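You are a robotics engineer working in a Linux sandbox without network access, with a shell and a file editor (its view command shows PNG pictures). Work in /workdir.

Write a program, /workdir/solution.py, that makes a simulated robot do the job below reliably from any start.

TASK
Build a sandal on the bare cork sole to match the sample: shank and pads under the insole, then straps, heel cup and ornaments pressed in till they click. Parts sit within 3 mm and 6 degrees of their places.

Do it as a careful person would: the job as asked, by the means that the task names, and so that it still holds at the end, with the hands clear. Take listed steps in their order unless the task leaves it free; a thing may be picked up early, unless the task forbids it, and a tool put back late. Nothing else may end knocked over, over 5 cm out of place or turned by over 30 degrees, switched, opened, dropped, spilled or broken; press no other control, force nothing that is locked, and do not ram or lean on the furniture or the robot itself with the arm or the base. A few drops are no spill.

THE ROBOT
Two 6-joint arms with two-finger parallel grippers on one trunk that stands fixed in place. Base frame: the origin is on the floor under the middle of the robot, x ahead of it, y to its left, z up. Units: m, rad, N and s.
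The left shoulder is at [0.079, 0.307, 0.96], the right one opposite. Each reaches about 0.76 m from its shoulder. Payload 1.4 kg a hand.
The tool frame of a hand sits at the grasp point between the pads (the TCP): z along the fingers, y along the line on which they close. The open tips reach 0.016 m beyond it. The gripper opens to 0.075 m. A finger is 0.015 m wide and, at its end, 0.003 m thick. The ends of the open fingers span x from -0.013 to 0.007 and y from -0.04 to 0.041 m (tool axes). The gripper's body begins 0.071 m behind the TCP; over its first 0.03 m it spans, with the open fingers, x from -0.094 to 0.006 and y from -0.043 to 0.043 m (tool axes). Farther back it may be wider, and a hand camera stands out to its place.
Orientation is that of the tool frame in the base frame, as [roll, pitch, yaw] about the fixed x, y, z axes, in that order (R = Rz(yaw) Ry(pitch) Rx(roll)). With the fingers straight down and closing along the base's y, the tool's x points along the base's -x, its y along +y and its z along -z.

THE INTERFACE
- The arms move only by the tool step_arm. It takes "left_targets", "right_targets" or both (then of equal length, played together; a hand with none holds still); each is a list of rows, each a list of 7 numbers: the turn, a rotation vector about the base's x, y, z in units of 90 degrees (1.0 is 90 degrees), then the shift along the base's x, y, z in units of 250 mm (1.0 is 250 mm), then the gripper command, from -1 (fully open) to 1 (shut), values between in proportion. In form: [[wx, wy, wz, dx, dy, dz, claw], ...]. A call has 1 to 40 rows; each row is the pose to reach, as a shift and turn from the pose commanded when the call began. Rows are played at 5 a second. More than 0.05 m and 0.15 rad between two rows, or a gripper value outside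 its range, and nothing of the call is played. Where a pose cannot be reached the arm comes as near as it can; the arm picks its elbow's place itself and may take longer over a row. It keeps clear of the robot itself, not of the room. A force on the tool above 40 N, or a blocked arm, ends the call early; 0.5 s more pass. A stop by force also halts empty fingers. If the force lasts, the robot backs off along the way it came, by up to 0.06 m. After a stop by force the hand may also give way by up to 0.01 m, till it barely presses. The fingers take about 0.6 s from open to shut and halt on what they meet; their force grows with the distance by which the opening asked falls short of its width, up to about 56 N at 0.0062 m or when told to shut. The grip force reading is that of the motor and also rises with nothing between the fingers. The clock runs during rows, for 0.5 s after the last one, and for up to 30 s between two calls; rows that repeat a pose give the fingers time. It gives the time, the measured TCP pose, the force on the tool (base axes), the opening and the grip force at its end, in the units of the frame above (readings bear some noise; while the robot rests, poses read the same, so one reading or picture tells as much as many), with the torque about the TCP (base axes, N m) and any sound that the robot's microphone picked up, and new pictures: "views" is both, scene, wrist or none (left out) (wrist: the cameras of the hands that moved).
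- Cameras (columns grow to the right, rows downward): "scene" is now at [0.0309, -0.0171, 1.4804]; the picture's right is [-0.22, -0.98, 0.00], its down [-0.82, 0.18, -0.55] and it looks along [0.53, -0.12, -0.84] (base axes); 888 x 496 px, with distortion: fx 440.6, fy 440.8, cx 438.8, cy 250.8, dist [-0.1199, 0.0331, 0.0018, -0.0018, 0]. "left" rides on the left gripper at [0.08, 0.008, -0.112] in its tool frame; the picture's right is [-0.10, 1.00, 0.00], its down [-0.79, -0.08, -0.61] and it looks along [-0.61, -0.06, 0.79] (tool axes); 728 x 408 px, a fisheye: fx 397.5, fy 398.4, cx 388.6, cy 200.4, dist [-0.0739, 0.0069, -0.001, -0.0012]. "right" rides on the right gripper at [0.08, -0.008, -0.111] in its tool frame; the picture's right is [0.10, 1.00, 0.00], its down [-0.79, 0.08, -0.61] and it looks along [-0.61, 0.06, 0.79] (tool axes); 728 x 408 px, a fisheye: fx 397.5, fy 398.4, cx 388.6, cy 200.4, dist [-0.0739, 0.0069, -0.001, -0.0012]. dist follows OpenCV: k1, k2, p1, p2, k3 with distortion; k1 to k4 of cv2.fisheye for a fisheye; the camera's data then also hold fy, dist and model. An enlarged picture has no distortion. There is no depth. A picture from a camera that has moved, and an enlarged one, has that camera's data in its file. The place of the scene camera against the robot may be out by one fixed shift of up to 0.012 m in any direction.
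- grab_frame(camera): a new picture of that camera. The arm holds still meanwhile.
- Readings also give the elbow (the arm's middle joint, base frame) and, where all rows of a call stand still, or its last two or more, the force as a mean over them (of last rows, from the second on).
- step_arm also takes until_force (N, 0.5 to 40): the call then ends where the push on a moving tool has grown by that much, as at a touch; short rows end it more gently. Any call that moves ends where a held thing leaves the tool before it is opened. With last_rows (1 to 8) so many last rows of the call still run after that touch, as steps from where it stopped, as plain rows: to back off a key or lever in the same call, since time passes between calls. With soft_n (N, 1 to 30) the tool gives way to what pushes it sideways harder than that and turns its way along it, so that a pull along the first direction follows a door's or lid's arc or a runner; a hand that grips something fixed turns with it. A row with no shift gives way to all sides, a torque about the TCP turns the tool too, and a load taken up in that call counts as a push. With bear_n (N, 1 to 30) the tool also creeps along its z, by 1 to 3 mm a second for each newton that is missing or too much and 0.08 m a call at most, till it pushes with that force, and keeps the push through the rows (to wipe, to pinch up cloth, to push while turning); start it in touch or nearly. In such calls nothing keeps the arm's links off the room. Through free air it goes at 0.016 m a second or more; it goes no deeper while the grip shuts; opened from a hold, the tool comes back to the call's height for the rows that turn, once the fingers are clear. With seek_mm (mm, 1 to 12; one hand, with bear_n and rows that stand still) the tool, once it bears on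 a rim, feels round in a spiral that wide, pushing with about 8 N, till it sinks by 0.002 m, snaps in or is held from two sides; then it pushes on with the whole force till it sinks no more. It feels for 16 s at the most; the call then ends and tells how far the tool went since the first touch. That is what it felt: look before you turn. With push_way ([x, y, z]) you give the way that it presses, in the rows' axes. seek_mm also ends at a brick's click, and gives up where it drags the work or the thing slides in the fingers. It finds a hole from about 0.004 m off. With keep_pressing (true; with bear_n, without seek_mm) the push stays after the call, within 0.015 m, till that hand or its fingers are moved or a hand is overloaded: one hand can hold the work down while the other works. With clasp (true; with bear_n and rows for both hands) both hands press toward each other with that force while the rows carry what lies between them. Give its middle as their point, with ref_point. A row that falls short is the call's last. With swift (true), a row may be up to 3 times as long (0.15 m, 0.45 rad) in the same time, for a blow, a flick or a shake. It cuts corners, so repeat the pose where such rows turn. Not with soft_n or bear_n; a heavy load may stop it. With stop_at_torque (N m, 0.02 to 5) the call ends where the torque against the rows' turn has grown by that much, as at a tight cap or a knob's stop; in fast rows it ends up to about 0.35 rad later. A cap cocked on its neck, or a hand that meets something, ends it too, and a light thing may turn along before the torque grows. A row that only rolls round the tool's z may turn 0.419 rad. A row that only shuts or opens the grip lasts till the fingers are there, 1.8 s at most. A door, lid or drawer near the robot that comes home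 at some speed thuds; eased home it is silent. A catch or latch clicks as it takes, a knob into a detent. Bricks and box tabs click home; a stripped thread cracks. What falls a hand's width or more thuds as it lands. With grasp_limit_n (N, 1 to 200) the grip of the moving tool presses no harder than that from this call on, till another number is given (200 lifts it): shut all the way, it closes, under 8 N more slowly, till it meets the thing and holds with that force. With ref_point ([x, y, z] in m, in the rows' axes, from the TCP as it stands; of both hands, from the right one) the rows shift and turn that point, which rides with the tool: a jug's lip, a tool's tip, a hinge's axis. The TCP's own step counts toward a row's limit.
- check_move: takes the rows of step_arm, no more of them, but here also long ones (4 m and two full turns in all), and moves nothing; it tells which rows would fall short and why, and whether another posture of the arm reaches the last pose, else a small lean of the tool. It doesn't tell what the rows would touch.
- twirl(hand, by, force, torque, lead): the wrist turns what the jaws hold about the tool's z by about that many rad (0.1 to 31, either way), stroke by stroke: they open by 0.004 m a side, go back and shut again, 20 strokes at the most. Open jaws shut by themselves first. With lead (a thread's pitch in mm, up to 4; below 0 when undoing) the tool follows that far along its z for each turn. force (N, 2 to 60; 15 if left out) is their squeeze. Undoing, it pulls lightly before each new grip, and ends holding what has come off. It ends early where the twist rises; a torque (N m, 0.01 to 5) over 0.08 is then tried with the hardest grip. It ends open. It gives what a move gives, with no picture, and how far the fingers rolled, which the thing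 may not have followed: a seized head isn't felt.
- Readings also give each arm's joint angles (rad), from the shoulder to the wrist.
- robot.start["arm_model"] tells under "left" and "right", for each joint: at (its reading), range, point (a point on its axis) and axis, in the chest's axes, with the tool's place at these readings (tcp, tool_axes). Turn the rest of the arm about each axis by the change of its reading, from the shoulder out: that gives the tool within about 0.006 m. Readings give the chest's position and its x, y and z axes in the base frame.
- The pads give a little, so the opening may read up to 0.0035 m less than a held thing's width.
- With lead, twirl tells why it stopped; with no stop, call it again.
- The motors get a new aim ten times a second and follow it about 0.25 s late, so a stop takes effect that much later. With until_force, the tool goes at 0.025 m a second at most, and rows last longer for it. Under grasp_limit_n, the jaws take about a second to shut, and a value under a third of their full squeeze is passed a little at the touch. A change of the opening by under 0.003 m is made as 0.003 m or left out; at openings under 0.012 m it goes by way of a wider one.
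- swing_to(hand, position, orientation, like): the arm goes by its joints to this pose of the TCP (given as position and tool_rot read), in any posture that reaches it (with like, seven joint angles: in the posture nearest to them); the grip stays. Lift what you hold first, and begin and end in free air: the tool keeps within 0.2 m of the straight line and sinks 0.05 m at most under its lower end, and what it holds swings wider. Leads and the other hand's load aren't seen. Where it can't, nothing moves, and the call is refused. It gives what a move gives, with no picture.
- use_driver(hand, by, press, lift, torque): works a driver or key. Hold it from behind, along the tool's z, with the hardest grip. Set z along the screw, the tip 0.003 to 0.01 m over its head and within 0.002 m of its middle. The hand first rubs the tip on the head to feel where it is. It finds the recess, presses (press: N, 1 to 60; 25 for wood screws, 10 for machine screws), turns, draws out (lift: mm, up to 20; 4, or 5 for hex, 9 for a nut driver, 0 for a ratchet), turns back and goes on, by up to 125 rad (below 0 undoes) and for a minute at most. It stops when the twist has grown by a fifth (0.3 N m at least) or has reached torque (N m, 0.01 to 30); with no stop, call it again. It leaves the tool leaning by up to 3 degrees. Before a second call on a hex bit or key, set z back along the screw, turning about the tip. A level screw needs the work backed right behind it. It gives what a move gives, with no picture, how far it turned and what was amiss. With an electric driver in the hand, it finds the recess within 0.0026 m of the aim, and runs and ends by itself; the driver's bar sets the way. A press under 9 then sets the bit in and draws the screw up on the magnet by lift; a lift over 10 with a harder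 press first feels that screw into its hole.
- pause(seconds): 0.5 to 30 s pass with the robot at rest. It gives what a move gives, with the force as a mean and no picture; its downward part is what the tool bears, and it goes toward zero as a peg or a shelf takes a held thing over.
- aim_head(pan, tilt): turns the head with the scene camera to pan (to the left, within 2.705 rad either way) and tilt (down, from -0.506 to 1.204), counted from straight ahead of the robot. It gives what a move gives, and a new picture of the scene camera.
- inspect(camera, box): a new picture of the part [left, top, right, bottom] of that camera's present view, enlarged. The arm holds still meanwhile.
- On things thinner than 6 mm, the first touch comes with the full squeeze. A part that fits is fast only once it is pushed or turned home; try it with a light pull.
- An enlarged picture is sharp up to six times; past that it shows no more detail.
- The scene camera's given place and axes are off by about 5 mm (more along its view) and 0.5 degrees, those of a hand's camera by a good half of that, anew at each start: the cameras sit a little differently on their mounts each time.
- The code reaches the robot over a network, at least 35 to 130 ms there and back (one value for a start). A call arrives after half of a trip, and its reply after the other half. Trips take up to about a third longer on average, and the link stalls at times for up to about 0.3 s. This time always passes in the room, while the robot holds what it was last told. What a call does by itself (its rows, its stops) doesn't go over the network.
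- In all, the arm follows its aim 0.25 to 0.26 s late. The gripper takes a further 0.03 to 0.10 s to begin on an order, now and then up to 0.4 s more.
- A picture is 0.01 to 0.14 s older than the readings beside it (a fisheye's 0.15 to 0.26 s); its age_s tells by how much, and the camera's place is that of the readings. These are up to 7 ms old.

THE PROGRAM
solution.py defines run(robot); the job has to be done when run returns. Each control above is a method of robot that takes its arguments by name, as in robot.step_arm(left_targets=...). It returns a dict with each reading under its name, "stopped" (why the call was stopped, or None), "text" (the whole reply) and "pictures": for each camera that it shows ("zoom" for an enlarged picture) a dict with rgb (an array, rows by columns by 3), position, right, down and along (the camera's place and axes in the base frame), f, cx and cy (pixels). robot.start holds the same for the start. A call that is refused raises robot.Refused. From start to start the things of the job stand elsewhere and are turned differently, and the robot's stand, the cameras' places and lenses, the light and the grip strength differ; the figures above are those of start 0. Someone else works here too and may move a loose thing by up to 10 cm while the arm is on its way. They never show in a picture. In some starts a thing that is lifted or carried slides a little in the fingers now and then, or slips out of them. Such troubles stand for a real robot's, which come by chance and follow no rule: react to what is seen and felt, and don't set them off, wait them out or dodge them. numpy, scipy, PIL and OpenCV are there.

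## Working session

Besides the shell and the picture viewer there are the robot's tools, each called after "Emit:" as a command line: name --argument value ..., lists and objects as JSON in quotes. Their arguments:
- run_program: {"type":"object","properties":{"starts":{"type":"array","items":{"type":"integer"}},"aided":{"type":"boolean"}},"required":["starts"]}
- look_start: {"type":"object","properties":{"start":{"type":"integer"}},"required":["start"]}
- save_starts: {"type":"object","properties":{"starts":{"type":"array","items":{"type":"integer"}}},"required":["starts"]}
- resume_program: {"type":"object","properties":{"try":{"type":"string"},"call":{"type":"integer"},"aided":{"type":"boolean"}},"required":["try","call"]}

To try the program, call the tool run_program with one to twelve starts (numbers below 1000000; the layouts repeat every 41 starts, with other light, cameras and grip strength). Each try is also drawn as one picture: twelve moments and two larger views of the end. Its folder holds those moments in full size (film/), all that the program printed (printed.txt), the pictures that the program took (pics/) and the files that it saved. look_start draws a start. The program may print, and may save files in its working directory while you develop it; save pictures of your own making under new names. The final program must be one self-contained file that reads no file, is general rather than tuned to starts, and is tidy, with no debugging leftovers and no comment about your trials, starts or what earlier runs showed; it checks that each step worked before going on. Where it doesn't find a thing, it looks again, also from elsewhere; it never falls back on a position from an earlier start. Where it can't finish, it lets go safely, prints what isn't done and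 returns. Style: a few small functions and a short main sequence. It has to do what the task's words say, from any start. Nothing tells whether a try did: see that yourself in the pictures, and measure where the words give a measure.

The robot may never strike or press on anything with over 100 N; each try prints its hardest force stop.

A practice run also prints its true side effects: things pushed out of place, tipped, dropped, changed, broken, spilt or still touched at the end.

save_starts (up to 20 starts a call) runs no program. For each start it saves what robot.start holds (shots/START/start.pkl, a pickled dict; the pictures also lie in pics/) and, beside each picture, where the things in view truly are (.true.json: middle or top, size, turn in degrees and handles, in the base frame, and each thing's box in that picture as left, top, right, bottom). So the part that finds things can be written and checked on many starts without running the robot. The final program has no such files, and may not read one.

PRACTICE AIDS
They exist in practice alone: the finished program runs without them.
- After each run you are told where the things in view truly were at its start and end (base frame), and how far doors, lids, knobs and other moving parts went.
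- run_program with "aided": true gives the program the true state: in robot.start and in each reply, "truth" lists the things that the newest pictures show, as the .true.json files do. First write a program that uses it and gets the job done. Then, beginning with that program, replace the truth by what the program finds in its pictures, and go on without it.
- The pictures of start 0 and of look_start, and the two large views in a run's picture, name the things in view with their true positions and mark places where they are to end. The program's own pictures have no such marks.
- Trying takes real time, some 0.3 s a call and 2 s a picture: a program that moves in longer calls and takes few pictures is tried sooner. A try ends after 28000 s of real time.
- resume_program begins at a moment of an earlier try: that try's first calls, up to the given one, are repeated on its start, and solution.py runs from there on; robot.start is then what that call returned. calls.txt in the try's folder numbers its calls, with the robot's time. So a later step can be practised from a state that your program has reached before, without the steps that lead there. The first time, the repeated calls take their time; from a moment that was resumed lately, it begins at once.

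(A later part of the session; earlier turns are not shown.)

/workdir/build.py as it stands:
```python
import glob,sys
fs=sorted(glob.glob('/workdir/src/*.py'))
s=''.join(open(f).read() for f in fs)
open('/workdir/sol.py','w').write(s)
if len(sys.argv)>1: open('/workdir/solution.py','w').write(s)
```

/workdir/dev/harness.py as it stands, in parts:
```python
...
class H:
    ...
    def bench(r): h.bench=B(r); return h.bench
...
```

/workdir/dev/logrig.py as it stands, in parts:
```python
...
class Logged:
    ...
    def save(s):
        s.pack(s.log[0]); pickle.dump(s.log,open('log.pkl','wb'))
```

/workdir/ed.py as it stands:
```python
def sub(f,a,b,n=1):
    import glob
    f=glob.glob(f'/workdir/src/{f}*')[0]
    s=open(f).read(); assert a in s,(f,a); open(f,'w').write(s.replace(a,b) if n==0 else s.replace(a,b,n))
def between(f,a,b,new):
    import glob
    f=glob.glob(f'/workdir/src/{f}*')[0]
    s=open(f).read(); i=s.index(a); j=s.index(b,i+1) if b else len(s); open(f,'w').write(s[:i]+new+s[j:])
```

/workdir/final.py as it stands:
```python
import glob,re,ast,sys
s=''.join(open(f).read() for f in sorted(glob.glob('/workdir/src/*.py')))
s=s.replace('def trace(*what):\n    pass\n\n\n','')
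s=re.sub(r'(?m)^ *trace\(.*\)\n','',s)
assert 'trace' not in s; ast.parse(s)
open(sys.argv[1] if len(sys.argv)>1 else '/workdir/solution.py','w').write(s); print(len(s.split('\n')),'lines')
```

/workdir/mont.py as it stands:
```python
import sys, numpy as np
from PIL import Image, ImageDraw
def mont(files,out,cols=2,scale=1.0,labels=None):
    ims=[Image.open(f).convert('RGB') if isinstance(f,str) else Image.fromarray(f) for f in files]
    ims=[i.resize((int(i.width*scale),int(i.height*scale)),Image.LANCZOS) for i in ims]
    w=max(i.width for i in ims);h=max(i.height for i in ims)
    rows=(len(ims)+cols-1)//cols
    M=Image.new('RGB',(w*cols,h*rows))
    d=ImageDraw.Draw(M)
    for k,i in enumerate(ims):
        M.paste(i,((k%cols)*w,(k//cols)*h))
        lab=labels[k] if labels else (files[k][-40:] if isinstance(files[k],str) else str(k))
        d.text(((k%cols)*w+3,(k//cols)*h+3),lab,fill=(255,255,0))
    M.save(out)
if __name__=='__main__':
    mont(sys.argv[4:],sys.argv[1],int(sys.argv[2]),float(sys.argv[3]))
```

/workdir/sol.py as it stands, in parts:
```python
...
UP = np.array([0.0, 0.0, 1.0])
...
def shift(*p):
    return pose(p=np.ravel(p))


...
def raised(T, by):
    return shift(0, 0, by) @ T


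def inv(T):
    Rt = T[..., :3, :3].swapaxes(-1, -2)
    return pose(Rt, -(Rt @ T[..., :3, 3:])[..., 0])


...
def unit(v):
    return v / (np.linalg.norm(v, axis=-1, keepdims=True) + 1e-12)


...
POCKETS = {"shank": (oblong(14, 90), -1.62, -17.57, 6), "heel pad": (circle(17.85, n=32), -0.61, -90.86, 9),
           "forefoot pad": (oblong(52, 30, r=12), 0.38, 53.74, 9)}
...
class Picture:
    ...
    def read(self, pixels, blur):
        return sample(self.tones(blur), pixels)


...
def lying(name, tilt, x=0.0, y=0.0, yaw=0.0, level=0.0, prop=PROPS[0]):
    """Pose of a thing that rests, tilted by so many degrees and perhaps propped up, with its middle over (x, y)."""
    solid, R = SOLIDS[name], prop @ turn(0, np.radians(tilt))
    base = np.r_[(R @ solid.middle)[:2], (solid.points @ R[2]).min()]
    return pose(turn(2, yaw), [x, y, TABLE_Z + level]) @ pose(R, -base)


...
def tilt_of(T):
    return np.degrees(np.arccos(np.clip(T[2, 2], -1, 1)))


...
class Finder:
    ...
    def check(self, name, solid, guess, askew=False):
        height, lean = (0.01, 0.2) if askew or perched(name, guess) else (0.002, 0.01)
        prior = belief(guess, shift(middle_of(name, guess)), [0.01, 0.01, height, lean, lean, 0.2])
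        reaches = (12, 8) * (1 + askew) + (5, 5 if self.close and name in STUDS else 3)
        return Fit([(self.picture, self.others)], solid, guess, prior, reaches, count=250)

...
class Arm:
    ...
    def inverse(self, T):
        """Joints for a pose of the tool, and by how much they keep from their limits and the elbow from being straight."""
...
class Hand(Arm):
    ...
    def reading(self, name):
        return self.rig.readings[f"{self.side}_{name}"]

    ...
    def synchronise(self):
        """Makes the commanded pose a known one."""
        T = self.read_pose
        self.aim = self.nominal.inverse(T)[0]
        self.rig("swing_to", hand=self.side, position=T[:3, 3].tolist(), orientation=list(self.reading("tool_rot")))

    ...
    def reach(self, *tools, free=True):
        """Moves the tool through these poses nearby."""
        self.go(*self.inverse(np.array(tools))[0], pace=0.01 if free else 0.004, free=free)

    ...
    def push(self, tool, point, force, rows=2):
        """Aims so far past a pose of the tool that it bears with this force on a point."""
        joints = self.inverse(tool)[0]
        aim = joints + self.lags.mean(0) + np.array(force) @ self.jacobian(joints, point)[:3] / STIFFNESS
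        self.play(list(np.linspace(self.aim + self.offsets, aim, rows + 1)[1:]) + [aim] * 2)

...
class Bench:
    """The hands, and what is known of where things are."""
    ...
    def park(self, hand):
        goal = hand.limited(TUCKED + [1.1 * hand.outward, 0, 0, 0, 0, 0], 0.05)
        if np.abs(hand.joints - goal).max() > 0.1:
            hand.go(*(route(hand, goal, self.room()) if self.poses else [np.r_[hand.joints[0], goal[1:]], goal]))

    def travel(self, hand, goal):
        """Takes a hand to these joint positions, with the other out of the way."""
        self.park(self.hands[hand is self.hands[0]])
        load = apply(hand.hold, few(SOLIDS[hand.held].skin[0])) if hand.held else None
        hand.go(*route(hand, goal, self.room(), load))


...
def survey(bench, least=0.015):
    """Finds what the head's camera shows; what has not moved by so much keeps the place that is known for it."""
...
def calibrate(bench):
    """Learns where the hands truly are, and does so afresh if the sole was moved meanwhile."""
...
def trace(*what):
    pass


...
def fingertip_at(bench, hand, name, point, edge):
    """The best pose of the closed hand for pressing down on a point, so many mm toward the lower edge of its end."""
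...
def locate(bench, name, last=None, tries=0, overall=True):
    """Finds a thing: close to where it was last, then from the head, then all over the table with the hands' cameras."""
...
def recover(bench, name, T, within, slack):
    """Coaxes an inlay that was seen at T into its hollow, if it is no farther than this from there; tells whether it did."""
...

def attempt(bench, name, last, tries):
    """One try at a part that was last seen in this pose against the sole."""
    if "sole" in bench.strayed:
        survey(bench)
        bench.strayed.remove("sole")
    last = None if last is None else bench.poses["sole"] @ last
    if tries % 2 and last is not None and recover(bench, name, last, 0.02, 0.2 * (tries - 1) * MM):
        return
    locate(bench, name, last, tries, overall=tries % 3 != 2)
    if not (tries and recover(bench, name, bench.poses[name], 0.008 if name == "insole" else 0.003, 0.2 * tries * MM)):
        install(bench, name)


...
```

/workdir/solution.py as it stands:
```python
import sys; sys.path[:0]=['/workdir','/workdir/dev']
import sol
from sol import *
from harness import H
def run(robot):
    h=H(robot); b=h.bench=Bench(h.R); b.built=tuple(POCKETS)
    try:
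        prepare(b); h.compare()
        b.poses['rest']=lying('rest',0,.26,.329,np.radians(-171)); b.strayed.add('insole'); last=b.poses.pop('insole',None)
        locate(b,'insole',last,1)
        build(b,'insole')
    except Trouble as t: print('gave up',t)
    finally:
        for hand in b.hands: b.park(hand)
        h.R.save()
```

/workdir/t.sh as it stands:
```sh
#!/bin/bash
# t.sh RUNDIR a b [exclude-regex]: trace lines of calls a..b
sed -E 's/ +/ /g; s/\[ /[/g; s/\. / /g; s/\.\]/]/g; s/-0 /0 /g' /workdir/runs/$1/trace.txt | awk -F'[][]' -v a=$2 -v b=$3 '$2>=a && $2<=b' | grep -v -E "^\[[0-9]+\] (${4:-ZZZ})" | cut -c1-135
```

Emit:
resume_program --try "094_start303" --call 250 --aided true

```text
start 303: the program crashed; ended at 541 s after 0 calls; force stops 0; side effects: none; picture: runs/095_start303/film.png
truly, at the start (base frame, m): cork sole middle [0.35, 0.057, 0.757], turned 176.0 degrees; shoe shank middle [0.482, 0.245, 0.755], turned -163.0 degrees; heel pad middle [0.194, 0.158, 0.744], turned -179.0 degrees; forefoot pad middle [0.434, 0.426, 0.744], turned -85.0 degrees; leather insole middle [0.259, 0.328, 0.756], turned -171.0 degrees; heel cup middle [0.36, -0.152, 0.763], turned 23.0 degrees; toe strap middle [0.232, 0.035, 0.749], turned 139.0 degrees; wide strap middle [0.266, -0.393, 0.757], turned -81.0 degrees; instep strap middle [0.195, -0.344, 0.753], turned -84.0 degrees; small dome stud middle [0.496, -0.129, 0.747], turned -62.0 degrees; sandal buckle middle [0.386, -0.236, 0.762], turned -175.0 degrees; large dome stud middle [0.357, -0.331, 0.747], turned -62.0 degrees; ornament stand middle [0.348, -0.239, 0.749], turned -85.0 degrees; insole rest middle [0.26, 0.329, 0.747], turned -81.0 degrees; shank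 block middle [0.482, 0.245, 0.746], turned -73.0 degrees; vacuum flask middle [0.3, -0.72, 1.086], turned 0.0 degrees
truly, at the end (base frame, m): cork sole middle [0.35, 0.058, 0.757], turned 176.0 degrees; shoe shank middle [0.353, 0.074, 0.768], turned 176.0 degrees; heel pad middle [0.356, 0.147, 0.766], turned -152.0 degrees; forefoot pad middle [0.345, 0.004, 0.766], turned 176.0 degrees; leather insole middle [0.24, 0.327, 0.754], turned -166.0 degrees; heel cup middle [0.36, -0.152, 0.763], turned 23.0 degrees; toe strap middle [0.232, 0.035, 0.749], turned 139.0 degrees; wide strap middle [0.266, -0.393, 0.757], turned -81.0 degrees; instep strap middle [0.195, -0.344, 0.753], turned -84.0 degrees; small dome stud middle [0.496, -0.129, 0.747], turned -62.0 degrees; sandal buckle middle [0.386, -0.236, 0.762], turned -175.0 degrees; large dome stud middle [0.357, -0.331, 0.747], turned -62.0 degrees; insole rest middle [0.26, 0.329, 0.747], turned -81.0 degrees; vacuum flask middle [0.3, -0.72, 1.086], turned 0.0 degrees; ornament stand middle [0.348, -0.239, 0.749], turned -85.0 degrees
Traceback (most recent call last):
  File "solution.py", line 6, in run
    h=H(robot); b=h.bench=Bench(h.R); b.built=tuple(POCKETS)
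                          ~~~~~^^^^^
  File "/workdir/sol.py", line 1462, in __init__
    self.hands = [Hand(self.rig, side) for side in ("left", "right")]
                  ~~~~^^^^^^^^^^^^^^^^
  File "/workdir/sol.py", line 983, in __init__
    self.lens = rig.readings["pictures"][side]
                ~~~~~~~~~~~~~~~~~~~~~~~~^^^^^^
KeyError: 'left'
```

```bash
cd /workdir; python3 - <<'EOF'
s=open('solution.py').read()
s=s.replace("    h=H(robot);","    robot.start.setdefault('pictures',{}).update({s:robot.grab_frame(camera=s)['pictures'][s] for s in ('left','right')})\n    h=H(robot);")
open('solution.py','w').write(s)
EOF
cat dev/logrig.py
```

```text
import sys,time,pickle; sys.path[:0]=['/workdir','/workdir/dev']
import numpy as np
np.set_printoptions(precision=2,suppress=True,linewidth=200)
class Logged:
    """wraps robot; keeps every call"""
    def __init__(s,robot):
        s._r=robot; s.start=robot.start; s.Refused=robot.Refused; s.log=[dict(robot.start,n=0,call='start',args={})]; s.notes=[]
    def __getattr__(s,name):
        def f(**k):
            t=time.time(); r=getattr(s._r,name)(**k)
            e={kk:v for kk,v in r.items() if kk!='arm_model'}; e.update(call=name,args=k,n=len(s.log),wall=time.time()-t); s.pack(e); s.log.append(e); return r
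        return f
    def pack(s,e):
        import cv2
        if e.get('pictures'): e['pictures']={k:v if v['rgb'] is None else dict(v,rgb=None,jpg=cv2.imencode('.jpg',np.asarray(v['rgb']),[1,97,cv2.IMWRITE_JPEG_SAMPLING_FACTOR,cv2.IMWRITE_JPEG_SAMPLING_FACTOR_444])[1]) for k,v in e['pictures'].items()}
    def save(s):
        s.pack(s.log[0]); pickle.dump(s.log,open('log.pkl','wb'))
```

Emit:
resume_program --try "094_start303" --call 250 --aided true

```text
start 303: the program ran to its end; ended at 1237 s after 284 calls; force stops 0; side effects: none; picture: runs/096_start303/film.png
truly, at the start (base frame, m): cork sole middle [0.35, 0.057, 0.757], turned 176.0 degrees; shoe shank middle [0.482, 0.245, 0.755], turned -163.0 degrees; heel pad middle [0.194, 0.158, 0.744], turned -179.0 degrees; forefoot pad middle [0.434, 0.426, 0.744], turned -85.0 degrees; leather insole middle [0.259, 0.328, 0.756], turned -171.0 degrees; heel cup middle [0.36, -0.152, 0.763], turned 23.0 degrees; toe strap middle [0.232, 0.035, 0.749], turned 139.0 degrees; wide strap middle [0.266, -0.393, 0.757], turned -81.0 degrees; instep strap middle [0.195, -0.344, 0.753], turned -84.0 degrees; small dome stud middle [0.496, -0.129, 0.747], turned -62.0 degrees; sandal buckle middle [0.386, -0.236, 0.762], turned -175.0 degrees; large dome stud middle [0.357, -0.331, 0.747], turned -62.0 degrees; ornament stand middle [0.348, -0.239, 0.749], turned -85.0 degrees; insole rest middle [0.26, 0.329, 0.747], turned -81.0 degrees; shank block middle [0.482, 0.245, 0.746], turned -73.0 degrees; vacuum flask middle [0.3, -0.72, 1.086], turned 0.0 degrees
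truly, at the end (base frame, m): cork sole middle [0.35, 0.058, 0.757], turned 176.0 degrees; shoe shank middle [0.353, 0.074, 0.768], turned 176.0 degrees; heel pad middle [0.356, 0.147, 0.766], turned -152.0 degrees; forefoot pad middle [0.345, 0.004, 0.766], turned 176.0 degrees; leather insole middle [0.229, 0.326, 0.774], turned -75.0 degrees; heel cup middle [0.36, -0.152, 0.763], turned 23.0 degrees; toe strap middle [0.232, 0.035, 0.749], turned 139.0 degrees; wide strap middle [0.266, -0.393, 0.757], turned -81.0 degrees; instep strap middle [0.195, -0.344, 0.753], turned -84.0 degrees; small dome stud middle [0.496, -0.129, 0.747], turned -62.0 degrees; sandal buckle middle [0.386, -0.236, 0.762], turned -175.0 degrees; large dome stud middle [0.357, -0.331, 0.747], turned -62.0 degrees; insole rest middle [0.248, 0.324, 0.747], turned -75.0 degrees; vacuum flask middle [0.3, -0.72, 1.086], turned 0.0 degrees; ornament stand middle [0.348, -0.239, 0.749], turned -85.0 degrees
insole: the insole is not held as it should be
insole: the insole is nowhere to be seen
insole: the insole is nowhere to be seen
insole: the insole is nowhere to be seen
insole: the insole is nowhere to be seen
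gave up the insole could not be fitted
```

```bash
cd /workdir; ./t.sh 096_start303 45 110 "calibration" | cut -c1-200 | head -50; ls runs/096_start303/f*insole*.jpg | head -20; python3 mont.py /tmp/m3.png 4 0.42 $(ls runs/096_start303/f*insole*.jpg | head -8) $(ls runs/096_start303/film/*.png | tail -1)
```

```text
[55] sole [0 -1 0] sample [1 -0.7 -0.6] buckle [0.4 -2.4 0.3] insole [-1 0 2] stand [0.5 -2.5 0 ] wide s [-0.3 -4.1 0 ] toe st [0.1 -1.
[57] scan [23.9 32.7 74 ] {'insole': array([237., 326., 753])}
[60] insole l q 0.97 n 477 [0.5 2.7 1 1.3 -1.2 -0.1]
[62] insole l q 0.93 n 470 [0.3 0.1 0.4 0.6 -1.5 0.3]
[63] at grasp [0.6 0.5 0.9 7.1 -1 2.2]
[64] gripped insole 33.9 64.64278642141323 16.5
[66] hold insole l q 0.31 n 493 [-0.4 -0.2 0.7 -0.4 1.1 0.1]
[66] TROUBLE the insole is not held as it should be
[76] scan [23.8 32.8 74 ] {}
[89] scan [23.8 32.8 74 ] {}
[91] scan [23.8 32.8 74 ] {}
[93] scan [27.1 34.1 74 ] {}
[95] sole l q 0.95 n 235 [-1.1 2.2 -1.4 0.3 0.2 0 ]
[95] sample l q 0.00 n 0 [0 0 0 0 0 0]
[95] toe strap l q 0.94 n 145 [-2.3 0.9 0 0.2 0 -2 ]
[95] scan [27.1 15.7 74 ] {}
[97] scan [27.1 52.5 74 ] {}
[100] scan [47.1 34.1 74 ] {}
[104] sole l q 0.87 n 241 [2.4 -1.9 -1.6 -0.3 -0.2 0.2]
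[104] sample l q 0.83 n 227 [1.7 1.2 -1.3 0.1 0 0.2]
[104] toe strap l q 0.00 n 0 [0 0 0 0 0 0]
[104] scan [47.1 15.7 74 ] {}
[108] scan [47.1 52.5 74 ] {}
runs/096_start303/f0060_insole.jpg
runs/096_start303/f0062_insole.jpg
runs/096_start303/f0066_hold_insole.jpg
```

View /tmp/m3.png

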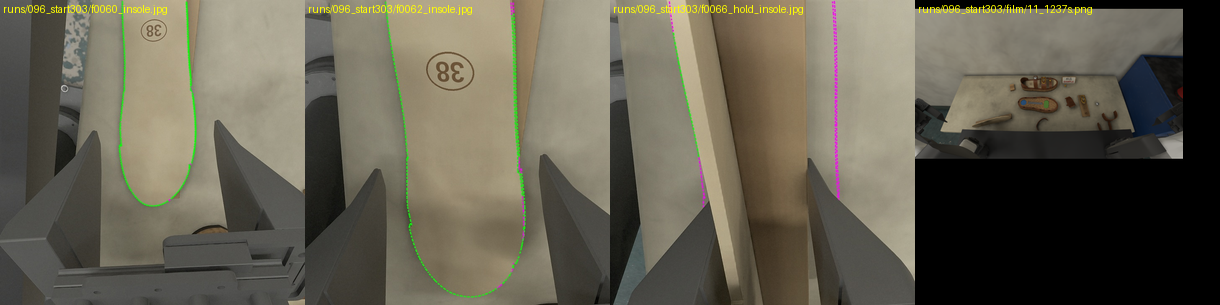

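```bash
cd /workdir; cp bak/src_094/60_plan.py src/60_plan.py; diff -r src bak/src_094 && echo same; sed -n '/    def go(/,/    def grip(/p' src/50_arm.py
```

```text
same
    def go(self, *corners, pace=0.04, free=True):
        """Moves through these joint positions, aiming past the last for a moment by as much as the joints trail."""
        corners = [self.limited(corner, 0.02) for corner in corners]
        sense = np.clip((corners[-1] - (corners[-2] if len(corners) > 1 else self.joints)) / 0.001, -1, 1)
        shares = (1 + np.outer([-1, 1], sense)) / 2
        path = self.rows_to([*corners[:-1], corners[-1] + (shares * self.lags).sum(0)], pace)
        if not self.play(path + path[-1:] * 2 + [corners[-1] + self.lags.mean(0)]):
            raise Trouble("the arm was stopped")
        short = (corners[-1] - self.joints) * np.abs(sense) * free
        if np.linalg.norm(self.jacobian(self.joints, self.tool[:3, 3]) @ short * np.repeat([1, 0.25], 3)) > 0.025:
            self.play(self.rows_to([self.joints - 0.3 * short], pace))
            raise Trouble("the arm is held up")
        learnt = (0.3 + 0.4 * shares) * np.clip(short, -0.012, 0.012) * (self.joints[2] > 0.7)
        self.lags = np.clip(self.lags + learnt, LAGS - 0.014, LAGS + 0.014)

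    def reach(self, *tools, free=True):
        """Moves the tool through these poses nearby."""
        self.go(*self.inverse(np.array(tools))[0], pace=0.01 if free else 0.004, free=free)

    def grip(self, opening, **options):
```

```bash
cd /workdir; sed -n '/    def grip(/,/    def look(/p' src/50_arm.py; cat > /tmp/e.py <<'EOF'
import sys; sys.path.insert(0,'/workdir')
from ed import *
sub('90', '''def attempt(bench''', '''def level_insole(bench):
    """Presses the insole flat if it leans on its rest, and draws it back over the middle of that."""
    T, rest = bench.poses["insole"], bench.poses.get("rest", np.eye(4))
    across, along, _ = (inv(rest) @ T)[:3, 3]
    if tilt_of(T) < 8 or abs(across) > 0.035 or abs(along) > 0.06:
        return
    top = (rest @ shift(0.006 * np.sign(across), along, 0.018))[:3, 3]
    way, hand = -0.018 * np.sign(across) * rest[:3, 0], min(bench.hands, key=lambda hand: np.linalg.norm(hand.base - top))
    hand.opening, tool = 0, fingertip_at(bench, hand, "insole", top, 7.7)
    bench.travel(hand, hand.inverse(raised(tool, 0.03))[0])
    hand.reach(raised(tool, 0.012))
    hand.reach(raised(tool, -0.003), free=False)
    hand.push(hand.tool, top, -4 * UP)
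    start = hand.tool
    for share in np.linspace(0.2, 1.4, 7):
        hand.push(shift(share * way) @ start, top + share * way, 2 * unit(way) - 4 * UP, 1)
        trace("drawn", share, (hand.tool - start)[:3, 3] * 1e3, hand.reading("ft_force"))
        if (hand.tool - start)[:3, 3] @ way > 0.85 * way @ way:
            break
    hand.reach(raised(hand.tool, 0.015), raised(hand.tool, 0.03))
    last = bench.poses.pop("insole")
    locate(bench, "insole", last)


def attempt(bench''')
sub('90', '''    if not (tries and recover(bench, name, bench.poses[name]''', '''    if name == "insole" and tries in (1, 3):
        level_insole(bench)
    if not (tries and recover(bench, name, bench.poses[name]''')
EOF
python3 /tmp/e.py; python3 build.py; cat > solution.py <<'EOF'
import sys; sys.path[:0]=['/workdir','/workdir/dev']
import sol
from sol import *
from harness import H
def run(robot):
    robot.start.setdefault('pictures',{}).update({s:robot.grab_frame(camera=s)['pictures'][s] for s in ('left','right')})
    h=H(robot); b=h.bench=Bench(h.R); b.built=tuple(POCKETS)
    try:
        for hand in b.hands: hand.synchronise()
        survey(b); calibrate(b); h.check('cal')
        b.poses['rest']=lying('rest',0,.259,.328,np.radians(-171)); b.strayed.add('insole'); last=b.poses.pop('insole',None)
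        attempt(b,'insole',inv(b.poses['sole'])@last,1)
    except Trouble as t: print('trouble',t)
    finally:
        for hand in b.hands: b.park(hand)
        h.R.save()
EOF
```

```text
    def grip(self, opening, **options):
        self.opening = opening
        return self.play([self.aim + self.offsets] * 2, **options)

    def push(self, tool, point, force, rows=2):
        """Aims so far past a pose of the tool that it bears with this force on a point."""
        joints = self.inverse(tool)[0]
        aim = joints + self.lags.mean(0) + np.array(force) @ self.jacobian(joints, point)[:3] / STIFFNESS
        self.play(list(np.linspace(self.aim + self.offsets, aim, rows + 1)[1:]) + [aim] * 2)

    def look(self, points):
```

Emit:
resume_program --try "094_start303" --call 250 --aided true

```text
start 303: the program ran to its end; ended at 742 s after 110 calls; force stops 0; side effects: none; picture: runs/097_start303/film.png
truly, at the start (base frame, m): cork sole middle [0.35, 0.057, 0.757], turned 176.0 degrees; shoe shank middle [0.482, 0.245, 0.755], turned -163.0 degrees; heel pad middle [0.194, 0.158, 0.744], turned -179.0 degrees; forefoot pad middle [0.434, 0.426, 0.744], turned -85.0 degrees; leather insole middle [0.259, 0.328, 0.756], turned -171.0 degrees; heel cup middle [0.36, -0.152, 0.763], turned 23.0 degrees; toe strap middle [0.232, 0.035, 0.749], turned 139.0 degrees; wide strap middle [0.266, -0.393, 0.757], turned -81.0 degrees; instep strap middle [0.195, -0.344, 0.753], turned -84.0 degrees; small dome stud middle [0.496, -0.129, 0.747], turned -62.0 degrees; sandal buckle middle [0.386, -0.236, 0.762], turned -175.0 degrees; large dome stud middle [0.357, -0.331, 0.747], turned -62.0 degrees; ornament stand middle [0.348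, -0.239, 0.749], turned -85.0 degrees; insole rest middle [0.26, 0.329, 0.747], turned -81.0 degrees; shank block middle [0.482, 0.245, 0.746], turned -73.0 degrees; vacuum flask middle [0.3, -0.72, 1.086], turned 0.0 degrees
truly, at the end (base frame, m): cork sole middle [0.35, 0.058, 0.757], turned 176.0 degrees; shoe shank middle [0.353, 0.074, 0.768], turned 176.0 degrees; heel pad middle [0.357, 0.147, 0.766], turned -152.0 degrees; leather insole middle [0.349, 0.057, 0.773], turned 176.0 degrees; heel cup middle [0.36, -0.152, 0.763], turned 23.0 degrees; toe strap middle [0.232, 0.035, 0.749], turned 139.0 degrees; wide strap middle [0.266, -0.393, 0.757], turned -81.0 degrees; instep strap middle [0.195, -0.344, 0.753], turned -84.0 degrees; small dome stud middle [0.496, -0.129, 0.747], turned -62.0 degrees; sandal buckle middle [0.386, -0.236, 0.762], turned -175.0 degrees; large dome stud middle [0.357, -0.331, 0.747], turned -62.0 degrees; insole rest middle [0.26, 0.329, 0.747], turned -81.0 degrees; vacuum flask middle [0.3, -0.72, 1.086], turned 0.0 degrees; ornament stand middle [0.348, -0.239, 0.749], turned -85.0 degrees
```

```bash
cd /workdir; ./t.sh 097_start303 50 85 "calibration|sole" | head -24; cat > /tmp/e.py <<'EOF'
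import sys; sys.path.insert(0,'/workdir')
from ed import *
sub('90', "if tilt_of(T) < 8 or abs(across) > 0.035 or abs(along) > 0.06:", "if tilt_of(T) < 8 or not 0.012 < abs(across) < 0.035 or abs(along) > 0.06:")
sub('90', 'if name == "insole" and tries in (1, 3):', 'if name == "insole" and tries % 3:')
sub('90', '''    last = bench.poses.pop("insole")
    locate(bench, "insole", last)
''', '''    locate(bench, "insole", bench.poses.pop("insole"))
''')
EOF
python3 /tmp/e.py; python3 build.py; python3 final.py && python3 -c "import solution; print('ok')" && cp solution.py bak/solution_098.py; grep -c "trace" solution.py; awk 'length>130' solution.py | wc -l; diff bak/solution_094.py solution.py
```

```text
[55] CHECKPOINT cal t 645.8 wall 83
[57] scan [23.9 32.7 74 ] {'insole': array([237., 326., 753])}
[62] drawn 0.2 [22.4 5.5 0.8] [0.2, 0.6, 0.8]
[65] scan [23.8 32.5 74 ] {}
[79] insole l q 0.97 n 469 [-0.4 2.4 1.6 0.5 -0.2 0 ]
[81] insole l q 0.95 n 479 [-0.6 -1.1 -1 -0.1 0.1 0 ]
[84] felt insole [0.6 0.1 -1.2] [-2.4, -1.0, 6.3]
2270 lines
ok
0
0
2169a2170,2191
> def level_insole(bench):
>     """Presses the insole flat if it leans on its rest, and draws it back over the middle of that."""
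>     T, rest = bench.poses["insole"], bench.poses.get("rest", np.eye(4))
>     across, along, _ = (inv(rest) @ T)[:3, 3]
>     if tilt_of(T) < 8 or not 0.012 < abs(across) < 0.035 or abs(along) > 0.06:
>         return
>     top = (rest @ shift(0.006 * np.sign(across), along, 0.018))[:3, 3]
>     way, hand = -0.018 * np.sign(across) * rest[:3, 0], min(bench.hands, key=lambda hand: np.linalg.norm(hand.base - top))
>     hand.opening, tool = 0, fingertip_at(bench, hand, "insole", top, 7.7)
>     bench.travel(hand, hand.inverse(raised(tool, 0.03))[0])
>     hand.reach(raised(tool, 0.012))
>     hand.reach(raised(tool, -0.003), free=False)
>     hand.push(hand.tool, top, -4 * UP)
>     start = hand.tool
>     for share in np.linspace(0.2, 1.4, 7):
>         hand.push(shift(share * way) @ start, top + share * way, 2 * unit(way) - 4 * UP, 1)
>         if (hand.tool - start)[:3, 3] @ way > 0.85 * way @ way:
>             break
>     hand.reach(raised(hand.tool, 0.015), raised(hand.tool, 0.03))
>     locate(bench, "insole", bench.poses.pop("insole"))
> 
> 
2178a2201,2202
>     if name == "insole" and tries % 3:
>         level_insole(bench)
```

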